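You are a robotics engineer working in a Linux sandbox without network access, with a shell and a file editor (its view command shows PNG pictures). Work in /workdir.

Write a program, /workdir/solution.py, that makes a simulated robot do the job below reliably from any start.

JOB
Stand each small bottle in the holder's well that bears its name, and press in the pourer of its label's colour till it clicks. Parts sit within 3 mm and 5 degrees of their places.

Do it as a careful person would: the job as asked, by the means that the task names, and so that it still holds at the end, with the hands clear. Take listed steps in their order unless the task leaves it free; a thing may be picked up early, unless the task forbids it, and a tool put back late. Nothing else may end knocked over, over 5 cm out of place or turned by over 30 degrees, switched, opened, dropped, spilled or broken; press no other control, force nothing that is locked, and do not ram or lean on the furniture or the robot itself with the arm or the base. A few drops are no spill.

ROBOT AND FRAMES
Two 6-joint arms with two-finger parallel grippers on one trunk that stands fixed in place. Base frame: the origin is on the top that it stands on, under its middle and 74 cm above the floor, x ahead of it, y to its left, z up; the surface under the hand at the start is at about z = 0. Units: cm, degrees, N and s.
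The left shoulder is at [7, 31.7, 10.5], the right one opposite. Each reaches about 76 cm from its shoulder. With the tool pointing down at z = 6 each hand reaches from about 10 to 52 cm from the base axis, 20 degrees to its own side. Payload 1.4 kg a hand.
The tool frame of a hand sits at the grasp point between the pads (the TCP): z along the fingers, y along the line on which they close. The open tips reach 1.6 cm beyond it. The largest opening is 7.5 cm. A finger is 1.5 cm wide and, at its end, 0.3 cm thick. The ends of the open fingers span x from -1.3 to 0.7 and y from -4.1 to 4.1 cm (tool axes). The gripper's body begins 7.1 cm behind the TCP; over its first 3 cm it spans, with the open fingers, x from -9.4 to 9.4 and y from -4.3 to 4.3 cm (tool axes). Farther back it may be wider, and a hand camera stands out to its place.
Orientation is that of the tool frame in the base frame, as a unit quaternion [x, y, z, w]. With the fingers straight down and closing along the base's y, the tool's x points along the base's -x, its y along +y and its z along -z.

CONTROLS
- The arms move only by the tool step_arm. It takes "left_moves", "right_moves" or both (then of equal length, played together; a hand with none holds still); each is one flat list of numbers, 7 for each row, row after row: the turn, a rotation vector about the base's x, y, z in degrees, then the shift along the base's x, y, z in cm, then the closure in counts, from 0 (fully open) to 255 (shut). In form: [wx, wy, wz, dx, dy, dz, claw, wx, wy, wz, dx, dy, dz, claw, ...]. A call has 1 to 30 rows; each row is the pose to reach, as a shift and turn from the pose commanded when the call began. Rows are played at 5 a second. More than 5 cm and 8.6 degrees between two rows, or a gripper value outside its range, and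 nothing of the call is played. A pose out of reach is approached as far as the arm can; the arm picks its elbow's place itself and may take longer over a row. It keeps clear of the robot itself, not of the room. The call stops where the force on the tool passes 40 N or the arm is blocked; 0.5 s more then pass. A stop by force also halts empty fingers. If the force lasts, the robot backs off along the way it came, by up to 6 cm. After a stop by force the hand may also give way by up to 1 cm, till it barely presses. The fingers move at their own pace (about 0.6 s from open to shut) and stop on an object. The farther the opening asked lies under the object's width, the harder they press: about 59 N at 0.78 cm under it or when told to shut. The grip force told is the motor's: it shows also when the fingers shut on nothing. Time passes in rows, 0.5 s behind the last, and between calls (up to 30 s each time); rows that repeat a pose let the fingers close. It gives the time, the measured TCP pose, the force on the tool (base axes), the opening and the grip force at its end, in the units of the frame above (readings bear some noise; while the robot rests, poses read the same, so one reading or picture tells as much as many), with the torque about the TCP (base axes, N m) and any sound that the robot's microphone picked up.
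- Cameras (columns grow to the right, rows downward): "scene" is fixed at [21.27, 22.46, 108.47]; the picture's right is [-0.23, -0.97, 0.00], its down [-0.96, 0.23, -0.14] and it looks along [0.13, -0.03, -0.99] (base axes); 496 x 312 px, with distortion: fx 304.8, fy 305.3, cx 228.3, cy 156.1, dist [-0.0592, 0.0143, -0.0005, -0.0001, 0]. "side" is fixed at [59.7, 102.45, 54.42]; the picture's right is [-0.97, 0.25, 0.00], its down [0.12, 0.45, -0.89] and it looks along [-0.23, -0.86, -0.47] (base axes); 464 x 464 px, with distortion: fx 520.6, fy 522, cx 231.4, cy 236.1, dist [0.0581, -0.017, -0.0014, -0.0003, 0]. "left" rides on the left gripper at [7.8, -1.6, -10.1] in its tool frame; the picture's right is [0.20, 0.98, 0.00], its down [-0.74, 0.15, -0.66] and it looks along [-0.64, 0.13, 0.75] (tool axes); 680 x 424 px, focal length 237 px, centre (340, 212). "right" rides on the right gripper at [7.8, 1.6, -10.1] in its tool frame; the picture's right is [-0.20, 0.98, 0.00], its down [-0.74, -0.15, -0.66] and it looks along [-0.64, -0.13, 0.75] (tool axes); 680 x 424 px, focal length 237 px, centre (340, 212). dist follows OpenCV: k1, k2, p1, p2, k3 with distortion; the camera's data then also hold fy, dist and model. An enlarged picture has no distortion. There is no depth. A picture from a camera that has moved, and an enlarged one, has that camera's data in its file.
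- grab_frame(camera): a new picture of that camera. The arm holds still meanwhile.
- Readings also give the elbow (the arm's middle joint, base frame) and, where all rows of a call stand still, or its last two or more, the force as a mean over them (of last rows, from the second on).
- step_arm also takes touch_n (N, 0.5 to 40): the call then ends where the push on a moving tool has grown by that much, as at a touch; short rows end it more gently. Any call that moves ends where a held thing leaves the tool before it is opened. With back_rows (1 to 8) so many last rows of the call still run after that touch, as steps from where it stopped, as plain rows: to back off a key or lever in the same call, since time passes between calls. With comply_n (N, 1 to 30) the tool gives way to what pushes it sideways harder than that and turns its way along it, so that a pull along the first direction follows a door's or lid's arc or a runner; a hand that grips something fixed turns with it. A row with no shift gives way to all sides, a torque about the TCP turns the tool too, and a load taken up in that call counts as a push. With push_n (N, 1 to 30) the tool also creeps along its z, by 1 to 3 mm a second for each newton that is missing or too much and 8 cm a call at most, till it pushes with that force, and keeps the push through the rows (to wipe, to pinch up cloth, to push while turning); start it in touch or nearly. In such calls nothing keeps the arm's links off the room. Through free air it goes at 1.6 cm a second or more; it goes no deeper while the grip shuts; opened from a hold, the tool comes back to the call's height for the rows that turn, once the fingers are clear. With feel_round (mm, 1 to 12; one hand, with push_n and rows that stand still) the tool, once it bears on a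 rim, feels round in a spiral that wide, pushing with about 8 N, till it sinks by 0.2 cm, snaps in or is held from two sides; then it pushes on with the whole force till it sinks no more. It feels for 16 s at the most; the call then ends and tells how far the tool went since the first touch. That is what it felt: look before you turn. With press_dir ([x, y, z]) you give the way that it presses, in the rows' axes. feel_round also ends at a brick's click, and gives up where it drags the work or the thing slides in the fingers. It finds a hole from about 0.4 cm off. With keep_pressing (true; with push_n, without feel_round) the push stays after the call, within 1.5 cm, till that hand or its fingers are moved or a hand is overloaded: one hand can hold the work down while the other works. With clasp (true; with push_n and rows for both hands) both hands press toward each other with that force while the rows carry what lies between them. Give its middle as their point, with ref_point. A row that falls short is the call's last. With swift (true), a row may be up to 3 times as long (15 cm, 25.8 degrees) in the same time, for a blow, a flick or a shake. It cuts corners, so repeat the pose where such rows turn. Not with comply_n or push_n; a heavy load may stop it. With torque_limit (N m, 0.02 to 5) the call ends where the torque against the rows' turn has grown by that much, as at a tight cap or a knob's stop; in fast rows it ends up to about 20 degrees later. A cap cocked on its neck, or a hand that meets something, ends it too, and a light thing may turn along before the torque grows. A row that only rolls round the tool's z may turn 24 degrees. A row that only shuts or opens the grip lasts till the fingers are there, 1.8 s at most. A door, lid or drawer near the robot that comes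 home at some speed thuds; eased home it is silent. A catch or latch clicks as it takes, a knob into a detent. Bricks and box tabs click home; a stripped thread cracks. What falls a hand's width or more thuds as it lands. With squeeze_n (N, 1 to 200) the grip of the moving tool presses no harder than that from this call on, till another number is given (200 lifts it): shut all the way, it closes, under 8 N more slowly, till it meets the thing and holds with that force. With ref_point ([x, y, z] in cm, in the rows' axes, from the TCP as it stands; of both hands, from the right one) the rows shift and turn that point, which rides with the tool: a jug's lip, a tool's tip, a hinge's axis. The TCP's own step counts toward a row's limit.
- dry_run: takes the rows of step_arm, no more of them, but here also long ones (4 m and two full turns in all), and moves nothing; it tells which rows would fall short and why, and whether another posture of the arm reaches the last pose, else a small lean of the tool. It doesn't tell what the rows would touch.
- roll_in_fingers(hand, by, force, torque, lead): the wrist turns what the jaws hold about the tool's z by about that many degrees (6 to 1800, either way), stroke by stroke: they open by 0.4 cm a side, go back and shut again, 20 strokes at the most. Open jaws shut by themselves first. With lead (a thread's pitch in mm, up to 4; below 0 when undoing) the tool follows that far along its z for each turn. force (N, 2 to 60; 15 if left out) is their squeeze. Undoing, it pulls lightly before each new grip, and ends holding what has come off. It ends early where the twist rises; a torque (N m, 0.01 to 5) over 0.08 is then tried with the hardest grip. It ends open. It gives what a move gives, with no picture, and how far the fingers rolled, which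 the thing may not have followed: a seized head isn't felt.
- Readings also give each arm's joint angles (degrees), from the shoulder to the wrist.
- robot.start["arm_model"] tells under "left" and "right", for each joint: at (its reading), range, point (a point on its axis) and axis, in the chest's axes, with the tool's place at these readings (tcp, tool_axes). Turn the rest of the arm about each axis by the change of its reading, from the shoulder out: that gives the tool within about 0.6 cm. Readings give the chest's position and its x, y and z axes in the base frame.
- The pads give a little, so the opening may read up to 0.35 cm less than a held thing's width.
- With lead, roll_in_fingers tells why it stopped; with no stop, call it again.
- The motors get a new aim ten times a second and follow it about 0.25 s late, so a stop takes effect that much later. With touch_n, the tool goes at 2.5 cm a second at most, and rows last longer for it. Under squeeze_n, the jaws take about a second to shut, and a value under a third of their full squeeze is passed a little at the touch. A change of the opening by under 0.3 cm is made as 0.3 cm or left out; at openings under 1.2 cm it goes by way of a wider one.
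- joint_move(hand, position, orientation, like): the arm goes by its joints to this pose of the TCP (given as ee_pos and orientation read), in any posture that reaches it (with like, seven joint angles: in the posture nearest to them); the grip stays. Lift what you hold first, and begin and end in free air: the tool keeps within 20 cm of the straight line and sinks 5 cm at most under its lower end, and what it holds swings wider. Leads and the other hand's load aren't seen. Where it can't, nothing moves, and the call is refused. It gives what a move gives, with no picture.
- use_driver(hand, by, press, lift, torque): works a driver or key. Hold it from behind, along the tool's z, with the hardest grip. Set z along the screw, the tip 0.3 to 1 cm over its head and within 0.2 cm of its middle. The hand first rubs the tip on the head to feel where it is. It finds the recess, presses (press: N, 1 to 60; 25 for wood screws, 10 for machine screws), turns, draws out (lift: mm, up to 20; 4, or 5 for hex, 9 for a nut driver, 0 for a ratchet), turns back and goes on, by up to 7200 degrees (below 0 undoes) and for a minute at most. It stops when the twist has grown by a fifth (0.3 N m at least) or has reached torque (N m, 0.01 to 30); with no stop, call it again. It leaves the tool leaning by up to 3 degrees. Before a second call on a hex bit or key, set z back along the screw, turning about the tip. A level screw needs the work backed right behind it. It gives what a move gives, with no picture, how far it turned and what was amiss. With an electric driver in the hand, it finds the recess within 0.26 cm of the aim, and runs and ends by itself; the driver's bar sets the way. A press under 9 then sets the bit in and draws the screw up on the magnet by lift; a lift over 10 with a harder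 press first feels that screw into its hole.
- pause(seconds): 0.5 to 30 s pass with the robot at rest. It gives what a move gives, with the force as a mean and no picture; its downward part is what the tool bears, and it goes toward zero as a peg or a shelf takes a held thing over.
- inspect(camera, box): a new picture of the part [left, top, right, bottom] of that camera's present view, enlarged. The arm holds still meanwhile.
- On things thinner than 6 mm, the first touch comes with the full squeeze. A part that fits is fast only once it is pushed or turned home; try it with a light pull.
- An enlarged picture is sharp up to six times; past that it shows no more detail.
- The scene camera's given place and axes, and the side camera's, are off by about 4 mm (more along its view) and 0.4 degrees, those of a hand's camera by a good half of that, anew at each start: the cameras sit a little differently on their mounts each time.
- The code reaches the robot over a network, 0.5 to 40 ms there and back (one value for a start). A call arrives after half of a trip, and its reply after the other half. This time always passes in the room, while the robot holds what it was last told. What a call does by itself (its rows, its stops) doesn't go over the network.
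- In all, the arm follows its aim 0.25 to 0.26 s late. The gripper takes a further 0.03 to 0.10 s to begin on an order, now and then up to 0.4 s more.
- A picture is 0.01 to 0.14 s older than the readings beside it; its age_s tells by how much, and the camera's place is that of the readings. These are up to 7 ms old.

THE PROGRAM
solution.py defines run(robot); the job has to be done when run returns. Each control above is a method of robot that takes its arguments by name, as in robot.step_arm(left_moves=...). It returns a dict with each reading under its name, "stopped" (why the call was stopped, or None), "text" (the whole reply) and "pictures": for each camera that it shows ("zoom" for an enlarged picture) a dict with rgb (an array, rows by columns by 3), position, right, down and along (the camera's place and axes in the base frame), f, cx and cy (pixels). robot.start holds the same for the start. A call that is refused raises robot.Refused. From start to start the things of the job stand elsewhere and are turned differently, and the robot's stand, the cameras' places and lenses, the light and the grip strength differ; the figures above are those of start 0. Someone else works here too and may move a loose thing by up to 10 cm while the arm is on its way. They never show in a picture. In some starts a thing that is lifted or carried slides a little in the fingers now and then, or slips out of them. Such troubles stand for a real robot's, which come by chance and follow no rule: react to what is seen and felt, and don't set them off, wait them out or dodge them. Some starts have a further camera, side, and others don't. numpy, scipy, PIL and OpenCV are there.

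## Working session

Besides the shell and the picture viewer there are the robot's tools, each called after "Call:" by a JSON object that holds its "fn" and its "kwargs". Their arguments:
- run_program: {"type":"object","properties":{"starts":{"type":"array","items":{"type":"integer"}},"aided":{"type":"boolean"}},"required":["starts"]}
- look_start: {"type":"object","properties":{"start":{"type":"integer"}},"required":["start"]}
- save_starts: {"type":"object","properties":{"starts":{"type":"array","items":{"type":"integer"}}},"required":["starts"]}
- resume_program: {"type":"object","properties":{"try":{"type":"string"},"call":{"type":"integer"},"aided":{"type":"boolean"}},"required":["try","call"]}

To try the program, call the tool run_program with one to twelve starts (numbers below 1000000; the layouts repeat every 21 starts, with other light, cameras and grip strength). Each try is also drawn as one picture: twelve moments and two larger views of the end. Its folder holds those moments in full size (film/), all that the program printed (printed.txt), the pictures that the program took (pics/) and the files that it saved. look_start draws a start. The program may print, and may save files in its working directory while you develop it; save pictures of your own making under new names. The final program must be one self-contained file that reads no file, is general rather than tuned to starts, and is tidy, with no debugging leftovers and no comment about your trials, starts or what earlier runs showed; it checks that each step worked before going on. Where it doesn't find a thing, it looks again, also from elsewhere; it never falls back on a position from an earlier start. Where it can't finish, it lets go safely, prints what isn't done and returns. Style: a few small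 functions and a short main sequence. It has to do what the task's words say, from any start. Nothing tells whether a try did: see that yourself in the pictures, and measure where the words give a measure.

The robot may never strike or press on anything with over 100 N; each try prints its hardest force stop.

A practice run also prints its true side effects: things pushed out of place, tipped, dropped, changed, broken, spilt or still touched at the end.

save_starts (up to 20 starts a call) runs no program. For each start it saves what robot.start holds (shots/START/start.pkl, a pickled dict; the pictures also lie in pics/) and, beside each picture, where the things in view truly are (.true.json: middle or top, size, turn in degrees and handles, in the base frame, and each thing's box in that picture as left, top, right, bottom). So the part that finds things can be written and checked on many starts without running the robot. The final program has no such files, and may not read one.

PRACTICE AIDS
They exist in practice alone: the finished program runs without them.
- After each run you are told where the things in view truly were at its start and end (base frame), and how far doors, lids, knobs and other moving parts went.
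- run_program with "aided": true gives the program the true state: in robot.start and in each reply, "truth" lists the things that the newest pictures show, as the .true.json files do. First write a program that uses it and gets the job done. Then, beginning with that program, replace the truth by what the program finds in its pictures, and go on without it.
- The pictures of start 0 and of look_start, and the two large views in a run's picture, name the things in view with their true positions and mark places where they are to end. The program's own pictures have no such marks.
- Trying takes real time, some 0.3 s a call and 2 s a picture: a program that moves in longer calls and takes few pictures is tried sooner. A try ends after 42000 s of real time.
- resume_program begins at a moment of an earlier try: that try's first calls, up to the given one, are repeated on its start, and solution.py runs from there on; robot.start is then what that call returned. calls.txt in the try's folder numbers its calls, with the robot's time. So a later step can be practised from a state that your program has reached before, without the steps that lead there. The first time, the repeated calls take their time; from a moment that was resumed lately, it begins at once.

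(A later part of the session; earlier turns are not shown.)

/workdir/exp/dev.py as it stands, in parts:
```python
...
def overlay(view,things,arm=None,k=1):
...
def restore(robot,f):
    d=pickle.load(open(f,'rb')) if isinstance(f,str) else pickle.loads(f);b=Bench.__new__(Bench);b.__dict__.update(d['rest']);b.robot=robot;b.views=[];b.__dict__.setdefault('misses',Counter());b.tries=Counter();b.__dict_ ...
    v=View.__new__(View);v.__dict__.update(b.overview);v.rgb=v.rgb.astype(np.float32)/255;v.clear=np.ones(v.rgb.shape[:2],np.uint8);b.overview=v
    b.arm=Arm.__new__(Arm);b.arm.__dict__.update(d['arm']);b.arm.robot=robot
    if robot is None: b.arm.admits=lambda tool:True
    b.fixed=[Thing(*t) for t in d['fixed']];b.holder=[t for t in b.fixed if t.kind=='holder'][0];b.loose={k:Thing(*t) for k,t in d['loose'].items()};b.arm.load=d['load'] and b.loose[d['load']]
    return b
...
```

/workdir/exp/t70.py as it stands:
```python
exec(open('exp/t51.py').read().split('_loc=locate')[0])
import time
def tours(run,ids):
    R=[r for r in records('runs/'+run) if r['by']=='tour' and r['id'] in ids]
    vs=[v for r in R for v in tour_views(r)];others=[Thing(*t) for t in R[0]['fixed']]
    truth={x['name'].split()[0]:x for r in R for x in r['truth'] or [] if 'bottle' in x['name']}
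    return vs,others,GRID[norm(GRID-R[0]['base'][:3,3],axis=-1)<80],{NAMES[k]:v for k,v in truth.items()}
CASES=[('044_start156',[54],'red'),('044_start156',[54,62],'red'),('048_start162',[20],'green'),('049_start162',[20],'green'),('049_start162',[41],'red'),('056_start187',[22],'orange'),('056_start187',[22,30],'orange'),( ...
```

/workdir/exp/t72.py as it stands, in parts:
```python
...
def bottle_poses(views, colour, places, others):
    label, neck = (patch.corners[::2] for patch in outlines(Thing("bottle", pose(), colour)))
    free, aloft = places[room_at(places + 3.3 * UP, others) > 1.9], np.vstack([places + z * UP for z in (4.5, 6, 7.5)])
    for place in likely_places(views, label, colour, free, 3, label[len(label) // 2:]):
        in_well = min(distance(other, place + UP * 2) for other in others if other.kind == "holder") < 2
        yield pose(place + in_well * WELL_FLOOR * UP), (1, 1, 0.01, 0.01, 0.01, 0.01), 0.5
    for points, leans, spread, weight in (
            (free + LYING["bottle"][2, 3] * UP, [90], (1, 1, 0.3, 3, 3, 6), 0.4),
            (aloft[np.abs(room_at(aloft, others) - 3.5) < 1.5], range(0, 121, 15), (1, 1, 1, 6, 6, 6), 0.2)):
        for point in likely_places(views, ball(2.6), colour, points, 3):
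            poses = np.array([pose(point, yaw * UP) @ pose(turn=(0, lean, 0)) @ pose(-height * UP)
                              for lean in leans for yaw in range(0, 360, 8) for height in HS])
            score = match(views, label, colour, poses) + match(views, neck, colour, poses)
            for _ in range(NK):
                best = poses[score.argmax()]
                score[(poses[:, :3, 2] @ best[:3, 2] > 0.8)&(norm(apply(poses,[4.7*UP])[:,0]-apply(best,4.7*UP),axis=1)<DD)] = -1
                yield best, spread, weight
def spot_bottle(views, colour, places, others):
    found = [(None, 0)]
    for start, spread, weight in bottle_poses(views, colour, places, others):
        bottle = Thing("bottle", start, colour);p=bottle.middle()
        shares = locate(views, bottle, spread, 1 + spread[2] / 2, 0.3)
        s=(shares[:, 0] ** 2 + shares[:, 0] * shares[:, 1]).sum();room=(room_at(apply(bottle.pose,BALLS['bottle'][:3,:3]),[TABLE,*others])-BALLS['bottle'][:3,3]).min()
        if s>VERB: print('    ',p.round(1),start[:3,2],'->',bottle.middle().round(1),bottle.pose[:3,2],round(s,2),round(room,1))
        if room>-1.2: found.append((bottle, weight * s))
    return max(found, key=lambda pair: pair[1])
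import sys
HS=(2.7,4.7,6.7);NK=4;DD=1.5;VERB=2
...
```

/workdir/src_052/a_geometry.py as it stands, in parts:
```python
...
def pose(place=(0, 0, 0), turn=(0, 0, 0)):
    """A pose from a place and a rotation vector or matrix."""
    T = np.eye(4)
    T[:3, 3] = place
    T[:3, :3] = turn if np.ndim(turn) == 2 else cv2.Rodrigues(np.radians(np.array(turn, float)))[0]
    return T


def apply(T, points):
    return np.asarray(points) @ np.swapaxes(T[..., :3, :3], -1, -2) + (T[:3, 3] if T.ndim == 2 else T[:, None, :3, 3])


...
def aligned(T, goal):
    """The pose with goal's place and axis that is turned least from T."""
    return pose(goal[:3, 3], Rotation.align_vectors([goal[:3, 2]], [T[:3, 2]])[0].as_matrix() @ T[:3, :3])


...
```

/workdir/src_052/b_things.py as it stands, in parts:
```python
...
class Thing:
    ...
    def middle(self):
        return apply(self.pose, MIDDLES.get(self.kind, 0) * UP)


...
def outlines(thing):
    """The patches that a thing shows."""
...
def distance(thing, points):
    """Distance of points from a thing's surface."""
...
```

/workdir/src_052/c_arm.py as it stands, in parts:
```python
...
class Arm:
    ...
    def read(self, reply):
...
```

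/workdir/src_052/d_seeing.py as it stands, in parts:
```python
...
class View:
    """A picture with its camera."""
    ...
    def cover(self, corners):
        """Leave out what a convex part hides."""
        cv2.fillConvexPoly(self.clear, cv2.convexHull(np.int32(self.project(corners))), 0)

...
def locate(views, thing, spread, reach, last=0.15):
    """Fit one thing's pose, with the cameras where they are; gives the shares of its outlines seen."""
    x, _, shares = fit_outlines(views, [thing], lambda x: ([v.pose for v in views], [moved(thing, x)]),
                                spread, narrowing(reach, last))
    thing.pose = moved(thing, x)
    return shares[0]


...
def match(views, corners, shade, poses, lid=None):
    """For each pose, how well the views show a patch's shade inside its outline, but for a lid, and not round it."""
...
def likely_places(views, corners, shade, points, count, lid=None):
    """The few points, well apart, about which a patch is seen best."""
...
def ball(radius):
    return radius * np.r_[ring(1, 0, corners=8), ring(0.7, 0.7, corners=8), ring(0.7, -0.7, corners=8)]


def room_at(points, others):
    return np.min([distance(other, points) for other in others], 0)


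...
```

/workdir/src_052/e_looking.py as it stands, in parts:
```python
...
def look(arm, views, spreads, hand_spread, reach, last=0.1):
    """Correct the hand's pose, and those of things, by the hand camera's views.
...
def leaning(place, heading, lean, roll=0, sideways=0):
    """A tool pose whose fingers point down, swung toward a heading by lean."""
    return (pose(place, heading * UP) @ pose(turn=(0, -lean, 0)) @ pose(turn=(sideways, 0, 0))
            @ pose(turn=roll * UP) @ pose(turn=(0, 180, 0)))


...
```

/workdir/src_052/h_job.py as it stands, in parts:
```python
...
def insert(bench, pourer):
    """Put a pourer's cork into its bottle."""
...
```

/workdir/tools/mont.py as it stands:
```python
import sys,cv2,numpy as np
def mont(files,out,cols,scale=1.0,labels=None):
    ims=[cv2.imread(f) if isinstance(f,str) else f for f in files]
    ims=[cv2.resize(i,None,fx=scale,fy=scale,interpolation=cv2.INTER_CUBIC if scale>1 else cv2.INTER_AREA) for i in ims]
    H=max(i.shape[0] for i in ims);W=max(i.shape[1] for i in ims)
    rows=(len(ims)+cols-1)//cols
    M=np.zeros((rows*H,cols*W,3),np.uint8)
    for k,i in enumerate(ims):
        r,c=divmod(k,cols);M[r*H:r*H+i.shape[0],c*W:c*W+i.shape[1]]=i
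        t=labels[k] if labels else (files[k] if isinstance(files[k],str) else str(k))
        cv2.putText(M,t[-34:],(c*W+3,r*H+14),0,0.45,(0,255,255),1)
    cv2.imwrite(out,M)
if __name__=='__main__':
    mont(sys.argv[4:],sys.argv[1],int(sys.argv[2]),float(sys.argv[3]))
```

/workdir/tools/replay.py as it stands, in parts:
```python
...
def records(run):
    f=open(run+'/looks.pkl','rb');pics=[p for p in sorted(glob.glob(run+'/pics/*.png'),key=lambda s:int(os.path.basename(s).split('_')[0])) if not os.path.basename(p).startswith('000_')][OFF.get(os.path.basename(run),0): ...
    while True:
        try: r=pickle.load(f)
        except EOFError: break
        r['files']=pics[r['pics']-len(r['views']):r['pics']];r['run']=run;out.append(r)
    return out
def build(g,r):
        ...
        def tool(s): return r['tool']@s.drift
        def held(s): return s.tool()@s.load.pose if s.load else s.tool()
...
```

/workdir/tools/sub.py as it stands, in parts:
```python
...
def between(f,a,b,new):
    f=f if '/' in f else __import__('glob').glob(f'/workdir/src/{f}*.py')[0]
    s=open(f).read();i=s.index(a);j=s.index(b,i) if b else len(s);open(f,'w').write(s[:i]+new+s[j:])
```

```bash
cd /workdir; python3 - <<'EOF'
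s=open('exp/t72.py').read().replace("[TABLE,*others]","[TABLE,*[t for t in others if t.kind!='leaflet']]").split('import sys')[0]
exec(s)
VERB=99
for HS,NK,DD in (((2.7,4.7,6.7),3,99),((3,4.7,6.4),4,99),((3.2,6.2),3,99)):
  print(HS,NK,DD)
  for run,ids,c in CASES:
    vs,others,places,truth=tours(run,ids)
    t=time.time();b,s=spot_bottle(vs,c,places,others);print('  ',run,ids,b and (b.middle()-truth[c]['centre']).round(1),b.pose[:3,2],round(s,2),round(time.time()-t,1))
EOF
```

```text
(2.7, 4.7, 6.7) 3 99
   044_start156 [54] [-2.4 -1.7 -0.2] [-0.73 -0.68 -0.06] 2.04 2.8
   044_start156 [54, 62] [-0.7 -0.1 -0.1] [ 0.75  0.67 -0.  ] 6.02 4.8
   048_start162 [20] [-0.1  0.  -0. ] [0.61 0.63 0.48] 1.84 3.2
   049_start162 [20] [-0.1  0.  -0. ] [0.61 0.63 0.49] 1.85 3.2
   049_start162 [41] [-0.1  0.  -0.1] [-0.85  0.46 -0.25] 1.84 2.7
   056_start187 [22] [ 30.2 -39.8   4.3] [-0.  0.  1.] 0.47 3.2
   056_start187 [22, 30] [-1.2 -0.4 -0.2] [-0.46 -0.89 -0.01] 2.39 4.7
   056_start187 [71] [-1.2 -0.2 -0.3] [-0.48 -0.88 -0.01] 1.25 2.5
   056_start187 [79, 87] [-1.2 -0.5 -0.1] [-0.46 -0.89 -0.  ] 2.82 4.8
   056_start187 [99] [-1.2 -0.3 -0.2] [-0.47 -0.88 -0.01] 1.12 2.9
(3, 4.7, 6.4) 4 99
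   044_start156 [54] [-0.6 -0.  -0.2] [0.74 0.67 0.  ] 3.09 3.4
   044_start156 [54, 62] [-0.7 -0.1 -0.1] [ 0.75  0.67 -0.  ] 6.02 5.7
   048_start162 [20] [-0.1  0.  -0. ] [0.61 0.63 0.48] 1.84 3.9
   049_start162 [20] [-0.1  0.  -0. ] [0.61 0.63 0.49] 1.83 3.8
   049_start162 [41] [-0.2  0.  -0.1] [-0.85  0.46 -0.24] 1.87 3.2
   056_start187 [22] [ 30.2 -39.8   4.3] [-0.  0.  1.] 0.47 3.7
   056_start187 [22, 30] [-0.7  0.7 -0.3] [-0.49 -0.87  0.  ] 2.15 7.0
   056_start187 [71] [-1.2 -0.2 -0.3] [-0.48 -0.88 -0.01] 1.25 3.8
   056_start187 [79, 87] [-1.2 -0.5 -0.1] [-0.46 -0.89 -0.  ] 2.84 6.9
   056_start187 [99] [-1.2 -0.3 -0.3] [-0.47 -0.88 -0.01] 1.13 3.6
(3.2, 6.2) 3 99
   044_start156 [54] [-0.1 -0.1 -0.4] [ 0.98 -0.19 -0.03] 0.55 2.6
   044_start156 [54, 62] [-0.7 -0.1 -0.1] [ 0.75  0.67 -0.  ] 6.05 4.4
   048_start162 [20] [-0.1  0.  -0. ] [0.61 0.63 0.48] 1.83 2.9
   049_start162 [20] [-0.1  0.  -0. ] [0.61 0.63 0.49] 1.84 2.9
   049_start162 [41] [-0.1  0.  -0.1] [-0.85  0.46 -0.25] 1.85 2.5
   056_start187 [22] [ 30.2 -39.8   4.3] [-0.  0.  1.] 0.47 2.9
   056_start187 [22, 30] [-0.7  0.7 -0.3] [-0.48 -0.87  0.01] 2.15 5.4
   056_start187 [71] [-1.2 -0.2 -0.3] [-0.48 -0.88 -0.01] 1.25 3.0
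   056_start187 [79, 87] [-1.2 -0.5 -0.1] [-0.46 -0.89 -0.  ] 2.8 5.5
   056_start187 [99] [-1.2 -0.3 -0.2] [-0.47 -0.88 -0.01] 1.11 3.1
```

```bash
cd /workdir; python3 - <<'EOF'
s=open('exp/t72.py').read().replace("[TABLE,*others]","[TABLE,*[t for t in others if t.kind!='leaflet']]").split('import sys')[0]
s=s.replace("score[(poses[:, :3, 2] @ best[:3, 2] > 0.8)&(norm(apply(poses,[4.7*UP])[:,0]-apply(best,4.7*UP),axis=1)<DD)] = -1","score[np.abs(poses[:, :3, 2] @ best[:3, 2]) > 0.85] = -1").replace("                yield best, spread, weight","                yield best, spread, weight\n                yield best@pose(9.35*UP,(180,0,0)), spread, weight")
exec(s)
VERB=99
for HS,NK in (((3,4.7,6.4),2),((3,4.7,6.4),1)):
  print(HS,NK)
  for run,ids,c in CASES:
    vs,others,places,truth=tours(run,ids)
    t=time.time();b,s=spot_bottle(vs,c,places,others);print('  ',run,ids,b and (b.middle()-truth[c]['centre']).round(1),b.pose[:3,2],round(s,2),round(time.time()-t,1))
NK=2
vs,others,places,truth=tours('056_start187',[79,87]);b,s=spot_bottle(vs,'orange',places,others)
R=[r for r in records('runs/056_start187') if r['by']!='tour' and r['id']>=87];fs=[]
for r in (R[0],R[2]):
    a,vs,sp=build(G,r)
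    for view, corners, side in itertools.product(vs, FINGER_SHADOWS, (-1, 1)):
        view.cover(apply(a.tool(), (corners + [0, a.opening / 2, 0]) * [1, side, 1]))
    riv,s=spot_bottle(vs,'orange',GRID[norm((GRID-b.middle())[...,:2],axis=-1)<12],others);print('rival',riv.middle(),riv.pose[:3,2],s)
    spread=.7 if r is R[0] else .3;p=b.pose
    sh=look(a,vs,{b:(spread, spread, 0.03, 0.5, 0.5, 0.1 + spread * 10)},(0.25,.4),1.5*spread)[0][b];print(sh,gap(p,b.pose),b.middle())
    cv2.imwrite(f'v/a{r["id"]}.jpg',overlay(vs[-1],[b]));fs+=[f'v/a{r["id"]}.jpg']
import subprocess;subprocess.run(['python3','tools/mont.py','v/m.jpg','2','1',*fs])
EOF
```

```text
(3, 4.7, 6.4) 2
   044_start156 [54] [-0.6 -0.  -0.2] [0.74 0.67 0.01] 3.07 3.4
   044_start156 [54, 62] [-0.7 -0.1 -0.1] [ 0.75  0.67 -0.  ] 6.02 5.8
   048_start162 [20] [-0.1  0.  -0. ] [0.61 0.63 0.48] 1.84 3.9
   049_start162 [20] [-0.1 -0.  -0. ] [0.61 0.63 0.48] 1.85 3.9
   049_start162 [41] [-0.2  0.  -0.1] [-0.85  0.46 -0.24] 1.87 3.2
   056_start187 [22] [ 30.2 -39.8   4.3] [-0.  0.  1.] 0.47 3.7
   056_start187 [22, 30] [-0.7  0.7 -0.3] [-0.49 -0.87  0.  ] 2.15 7.0
   056_start187 [71] [-1.2 -0.2 -0.3] [-0.48 -0.87 -0.02] 1.26 3.6
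   056_start187 [79, 87] [-1.2 -0.5 -0.1] [-0.46 -0.89 -0.  ] 2.84 6.9
   056_start187 [99] [-1.2 -0.3 -0.3] [-0.47 -0.88 -0.01] 1.13 3.6
(3, 4.7, 6.4) 1
   044_start156 [54] [-0.   0.1 -0.2] [ 0.75 -0.66 -0.02] 0.44 2.2
   044_start156 [54, 62] [-0.7 -0.1 -0.1] [ 0.75  0.67 -0.  ] 6.02 3.8
   048_start162 [20] [-0.1  0.  -0. ] [0.61 0.63 0.48] 1.84 2.5
   049_start162 [20] [-0.1  0.  -0. ] [0.61 0.63 0.49] 1.83 2.5
   049_start162 [41] [-0.2  0.  -0.1] [-0.85  0.46 -0.24] 1.87 2.1
   056_start187 [22] [ 30.2 -39.8   4.3] [-0.  0.  1.] 0.47 2.4
   056_start187 [22, 30] [-0.7  0.7 -0.3] [-0.49 -0.87  0.  ] 2.15 4.5
   056_start187 [71] [-1.2 -0.2 -0.3] [-0.48 -0.87 -0.02] 1.26 2.6
   056_start187 [79, 87] [-1.2 -0.5 -0.1] [-0.46 -0.89 -0.  ] 2.84 3.7
   056_start187 [99] [-1.2 -0.3 -0.3] [-0.47 -0.88 -0.01] 1.13 2.1
rival [16.85 14.29  3.22] [-0.47 -0.88  0.01] 0.877221699614644
[[0.72 0.59]
 [0.89 0.7 ]] [ 0.2   0.22 -0.03 -0.29  0.21 -0.21] [16.84 14.25  2.62]
rival [17.08 14.23  3.07] [-0.46 -0.89  0.03] 0.4888906696808363
[[0.38 0.64]
 [0.59 0.59]] [ 0.2  -0.05  0.02  0.15 -0.02 -0.34] [17.01 14.22  2.63]
```

View /workdir/v/m.jpg

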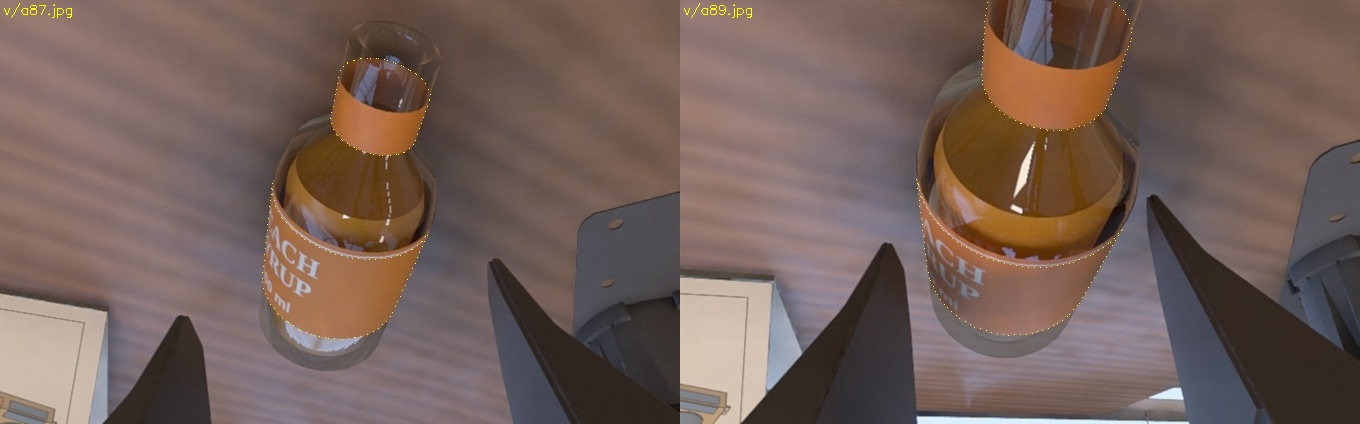

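```bash
cd /workdir; python3 - <<'EOF'
import sys;sys.path.insert(0,'tools')
from sub import *
between('d','def bottle_poses','def pourer_match','''def bottle_match(views, colour, poses):
    return sum(match(views, patch.corners[::2], colour, poses) for patch in outlines(Thing("bottle", pose(), colour)))


def bottle_poses(views, colour, places, others):
    """Likely poses of a bottle that stands, lies, or is propped on another thing; each with a spread and a weight."""
    label = outlines(Thing("bottle", pose(), colour))[0].corners[::2]
    free, aloft = places[room_at(places + 3.3 * UP, others) > 1.9], np.vstack([places + z * UP for z in (4.5, 6, 7.5)])
    for place in likely_places(views, label, colour, free, 3, label[len(label) // 2:]):
        in_well = min(distance(other, place + UP * 2) for other in others if other.kind == "holder") < 2
        yield pose(place + in_well * WELL_FLOOR * UP), (1, 1, 0.01, 0.01, 0.01, 0.01), 0.5
    for points, leans, spread, weight in (
            (free + LYING["bottle"][2, 3] * UP, [90], (1, 1, 0.3, 3, 3, 6), 0.4),
            (aloft[np.abs(room_at(aloft, others) - 3.5) < 1.5], range(0, 121, 15), (1, 1, 1, 6, 6, 6), 0.2)):
        for point in likely_places(views, ball(2.6), colour, points, 3):
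            poses = np.array([pose(point, yaw * UP) @ pose(turn=(0, lean, 0)) @ pose(-height * UP)
                              for lean in leans for yaw in range(0, 360, 8) for height in (3, 4.7, 6.4)])
            score = bottle_match(views, colour, poses)
            for _ in range(2):
                best = poses[score.argmax()]
                score[np.abs(poses[:, :3, 2] @ best[:3, 2]) > 0.85] = 0
                for way_round in (pose(), pose(2 * label.mean(0), (180, 0, 0))):
                    yield best @ way_round, spread, weight


def fit_bottle(views, colour, start, spread):
    """A bottle, fitted to the views from the pose start on, and how well its label and neck band are seen."""
    bottle = Thing("bottle", start, colour)
    label, neck = locate(views, bottle, spread, 1 + spread[2] / 2, 0.3).T
    return bottle, label @ (label + neck)


def spot_bottle(views, colour, places, others):
    """The bottle of this colour that the views show best at one of the places, and how sure that is."""
    found, solids = [(None, 0)], [TABLE] + [other for other in others if other.kind != "leaflet"]
    for start, spread, weight in bottle_poses(views, colour, places, others):
        bottle, sureness = fit_bottle(views, colour, start, spread)
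        if room_at(apply(bottle.pose, np.outer((3, 6.5), UP)), solids).min() > 1.7:
            found.append((bottle, weight * sureness))
    return max(found, key=lambda pair: pair[1])


''')
EOF
grep -n "def pourer_match" -B6 src/d_seeing.py; cat tools/sub.py
cat > exp/t73.py <<'EOF'
exec(open('exp/t70.py').read())
import sys,glob
def seek(views,tool,load):
    poses = tool @ np.array([pose(turn=(0, swing, 0)) @ load.pose @ pose(-slide * UP) for swing in range(-60, 61, 6) for slide in np.arange(-2, 6, 0.4)])
    score=bottle_match(views, load.colour, poses);out=[]
    for _ in range(3):
        best=poses[score.argmax()];score[poses[:,:3,2]@best[:3,2]>0.98]=0
        out.append(fit_bottle(views,load.colour,best,(.3,.3,.3,3,3,3)))
    return max(out,key=lambda p:p[1])
runs=[r for r in sorted(glob.glob('runs/0[45]*')) if os.path.exists(r+'/looks.pkl') and os.path.exists(r+'/pics')][int(sys.argv[1])::2];n=0
for run in runs:
    last=None
    for r in records(run):
        if r['by']!='watch': last=None;continue
        l=[t for t in r['things'] if t[4]][0]
        if l[0]!='bottle': continue
        a,vs,sp=build(G,r);n+=1
        b,s=seek(vs,a.tool(),a.load);b0,s0=fit_bottle(vs,a.load.colour,a.held(),(.3,.3,.3,3,3,3))
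        g=gap(a.held(),aligned(a.held(),b.pose));d=norm(b.middle()-apply(a.held(),6*UP))
        if d>.7 or norm(g[3:])>8 or s0<1: print(run[5:],r['id'],l[2],'s0 %.2f s %.2f d %.1f ang %.0f'%(s0,s,d,norm(g[3:])),r['opening'],flush=True)
print(n)
EOF
timeout 560 python3 - 0 < exp/t73.py > v/a.txt & timeout 560 python3 - 1 < exp/t73.py > v/b.txt; wait; cat v/a.txt v/b.txt
```

```text
299-        bottle, sureness = fit_bottle(views, colour, start, spread)
300-        if room_at(apply(bottle.pose, np.outer((3, 6.5), UP)), solids).min() > 1.7:
301-            found.append((bottle, weight * sureness))
302-    return max(found, key=lambda pair: pair[1])
303-
304-
305:def pourer_match(views, colour, poses):
def sub(f,a,b,n=1):
    f=f if '/' in f else __import__('glob').glob(f'/workdir/src/{f}*.py')[0]
    s=open(f).read();assert s.count(a)>=1,(f,a);open(f,'w').write(s.replace(a,b) if n==0 else s.replace(a,b,n))
def between(f,a,b,new):
    f=f if '/' in f else __import__('glob').glob(f'/workdir/src/{f}*.py')[0]
    s=open(f).read();i=s.index(a);j=s.index(b,i) if b else len(s);open(f,'w').write(s[:i]+new+s[j:])
044_start156 96 red s0 0.42 s 0.32 d 1.0 ang 11 5.38
044_start156 105 red s0 2.93 s 0.66 d 1.3 ang 28 5.28
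049_start162 43 red s0 2.60 s 2.61 d 0.7 ang 5 5.3
049_start162 47 red s0 1.70 s 0.56 d 2.5 ang 6 5.39
050_start178 46 orange s0 1.99 s 1.53 d 0.5 ang 16 5.3
378
042_start128 39 orange s0 1.96 s 0.87 d 0.9 ang 20 5.33
042_start128 40 orange s0 2.03 s 1.07 d 0.8 ang 20 5.33
043_start141 40 orange s0 2.08 s 1.38 d 0.5 ang 19 5.31
044_start157 50 orange s0 0.91 s 1.21 d 0.5 ang 18 5.29
044_start157 51 orange s0 0.88 s 2.68 d 0.1 ang 2 5.29
044_start157 52 orange s0 2.58 s 1.18 d 0.5 ang 19 5.29
050_start181 37 blue s0 0.07 s 3.16 d 2.5 ang 11 5.07
050_start181 38 blue s0 0.06 s 3.19 d 2.9 ang 12 5.07
050_start181 39 blue s0 0.15 s 3.36 d 2.5 ang 11 5.07
325
```

```bash
cd /workdir; cat > exp/t74.py <<'EOF'
exec(open('exp/t73.py').read().split('runs=')[0])
import json
b=restore(None,'runs/054_start187/state183.pkl');arm=b.arm;fs=[]
def pic(f):
    d=json.load(open(f+'.json'));d['rgb']=cv2.imread(f+'.png')[...,::-1];return View(d)
for n in (230,232,237):
    vs=[pic(f'runs/052_start187/pics/{n}_right'),pic(f'runs/052_start187/pics/{n+1}_zoom')]
    for v in vs: v.pose=arm.lens
    load=Thing('bottle',inv(leaning((0,0,0),0,20))@pose(-6.6*UP),'orange')
    t,s=seek(vs,pose(),load);print(s,t.middle(),load.middle(),gap(load.pose,aligned(load.pose,t.pose)))
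    cv2.imwrite(f'v/a{n}.jpg',overlay(vs[1],[t]));fs.append(f'v/a{n}.jpg')
import subprocess;subprocess.run(['python3','tools/mont.py','v/m.jpg','2','1',*fs,'runs/044_start156/d096_look_0.jpg'])
EOF
python3 - < exp/t74.py; grep -n -B22 -A12 "look d096" runs/044_start156/log.txt | cut -c1-200
```

```text
2.108333134591337 [ 0.16 -0.06  3.31] [0.21 0.   0.56] [ -3.22   0.09   3.    -1.38 -30.77   0.5 ]
2.2651209832922348 [ 0.12 -0.06  3.38] [0.21 0.   0.56] [ -3.24   0.11   3.08  -1.56 -30.6    0.57]
1.7141814900933339 [ 0.08 -0.07  3.62] [0.21 0.   0.56] [ -3.32  -0.14   3.3    0.69 -31.    -0.25]
616->> set_aside red bottle
617-saved 480 set_aside
618->> take red bottle
619->> reach_for red bottle
620-481 t=699.6 n5 held [ 29.07 -21.6   16.59] aim-q [-0.35  0.29 -1.01  0.22  0.68  0.49] F [ 0.24  0.58 -1.4 ] op 7.46 
621-482 t=702.8 n13 held [ 47.54 -20.84   9.75] aim-q [-0.42  1.24 -0.    1.21 -0.57  0.18] F [-0.1 -0.8  1.2] op 7.46 
622- look d094 hand [-0.02  0.02  0.04  0.03 -0.01  0.01] | h 0.0  | br [0.86 0.27] [ 0.11 -0.14  0.   -0.02  0.01 -0.59]
623-485 t=704.5 n5 held [ 47.78 -20.83   9.87] aim-q [-0.43  1.26 -0.06  1.24 -0.47  0.18] F [-0.12  0.16  1.01] op 7.46 
624-486 t=706.9 n9 held [ 50.17 -19.16   5.05] aim-q [ 0.25  0.93 -0.52 -0.96 -0.36 -0.32] F [-1.7  0.2 -0.5] op 7.46 
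625-487 t=708.8 n7 held [ 50.31 -19.02   5.05] aim-q [ 0.09  0.96  0.11 -0.27 -0.24 -0.26] F [1.1 0.7 0.5] op 7.46 
626-488 t=710.9 n8 held [ 49.77 -19.2    4.77] aim-q [ 0.11  0.89  0.01  0.96 -0.59 -0.26] F [-0.4  0.4 -0.5] op 7.46 
627- look d095 hand [-0.04 -0.17  0.06 -0.13  0.16 -0.03] | h 0.0  | br [0.8 0. ] [ 0.14  0.16 -0.03  0.18 -0.25  1.1 ]
628-491 t=713.2 n8 held [ 49.93 -18.92   4.73] aim-q [ 0.06  0.87  0.03 -0.97  0.8   0.63] F [-1.5  0.2  0.8] op 7.46 
629-492 t=715.3 n8 held [ 51.15 -18.11   3.15] aim-q [ 0.05  1.52 -0.02 -0.3   0.82  0.89] F [0.7 0.5 1.2] op 7.46 
630-493 t=717.3 n7 held [ 50.83 -18.16   2.56] aim-q [ 0.08  1.22 -0.01  0.59  0.52  0.34] F [-1.8  0.4  0.1] op 7.46 
631-<< reach_for 12.2s (5.4, 1.7)
632-494 t=719.0 n5 held [ 50.82 -18.12   2.55] aim-q [ 0.02  1.2  -0.01  0.6   0.54  0.34] F [-1.62 -0.92  1.59] op 5.38 
633-495 t=721.8 n11 held [ 47.06 -21.48   5.59] aim-q [ 0.03 -2.48 -1.83 -0.24  0.5   0.35] F [ 0.2 -0.9 -3.9] op 5.38 
634-<< take 16.1s 
635->> bring
636-496 t=726.6 n21 held [ 38.47 -54.92   5.46] aim-q [ 0.05  1.27 -1.81  1.14  0.15  1.09] F [-0.5  0.1 -1. ] op 5.38 
637-<< bring 4.4s 
638: look d096 hand [-0.08 -0.22 -0.2   1.3   0.84  0.44] | h 4.0  | br [0.23 0.21] [ 0.7  -0.04  0.35  0.53  1.04  0.7 ]
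639-499 t=728.4 n5 held [ 39.47 -55.24   3.84] aim-q [ 0.25  0.29 -0.09 -1.07 -0.09 -0.24] F [ 0.2 -0.2 -1.5] op 5.38 
640->> lower
641-500 t=730.3 n7 held [ 39.26 -55.15   3.65] aim-q [ 0.2   0.28  0.09 -0.98  0.02 -0.43] F [-0.7  1.4 -1.5] op 5.38 
642-501 t=732.3 n7 held [ 39.23 -55.13   3.37] aim-q [ 0.17  0.23  0.43 -1.5  -0.07 -0.43] F [-0.3 -0.7 -1.7] op 5.38 
643-502 t=734.2 n7 held [ 38.85 -54.98   2.37] aim-q [ 0.23  0.64 -0.07 -0.94 -0.05 -0.36] F [-0.2  0.   0.6] op 5.38 
644-<< lower 4.9s 1.3513941945757022
645->> let_go
646-503 t=735.3 n3 held [ 38.81 -55.03   2.39] aim-q [ 0.03  0.31 -0.54  0.25  0.04  0.08] F [-0.3   0.67 -0.09] op 5.38 
647-504 t=737.1 n5 held [ 41.   -50.52   2.51] aim-q [-0.03  0.27 -0.26  0.54 -0.18  0.07] F [-0.45  0.27 -0.15] op 7.49 
648-505 t=739.6 n10 held [ 37.73 -53.74   8.46] aim-q [-0.12  0.72 -1.58  0.88  0.94  0.33] F [-0.9  3.  -0.6] op 7.49 
649- look d097 hand [ 0.17 -0.23  0.33 -0.68 -0.25 -0.2 ] | h 4.2  | br [0.78 0.27] [ 0.68 -0.95  0.02 -0.39  0.11 -2.44]
650-<< let_go 4.6s 
```

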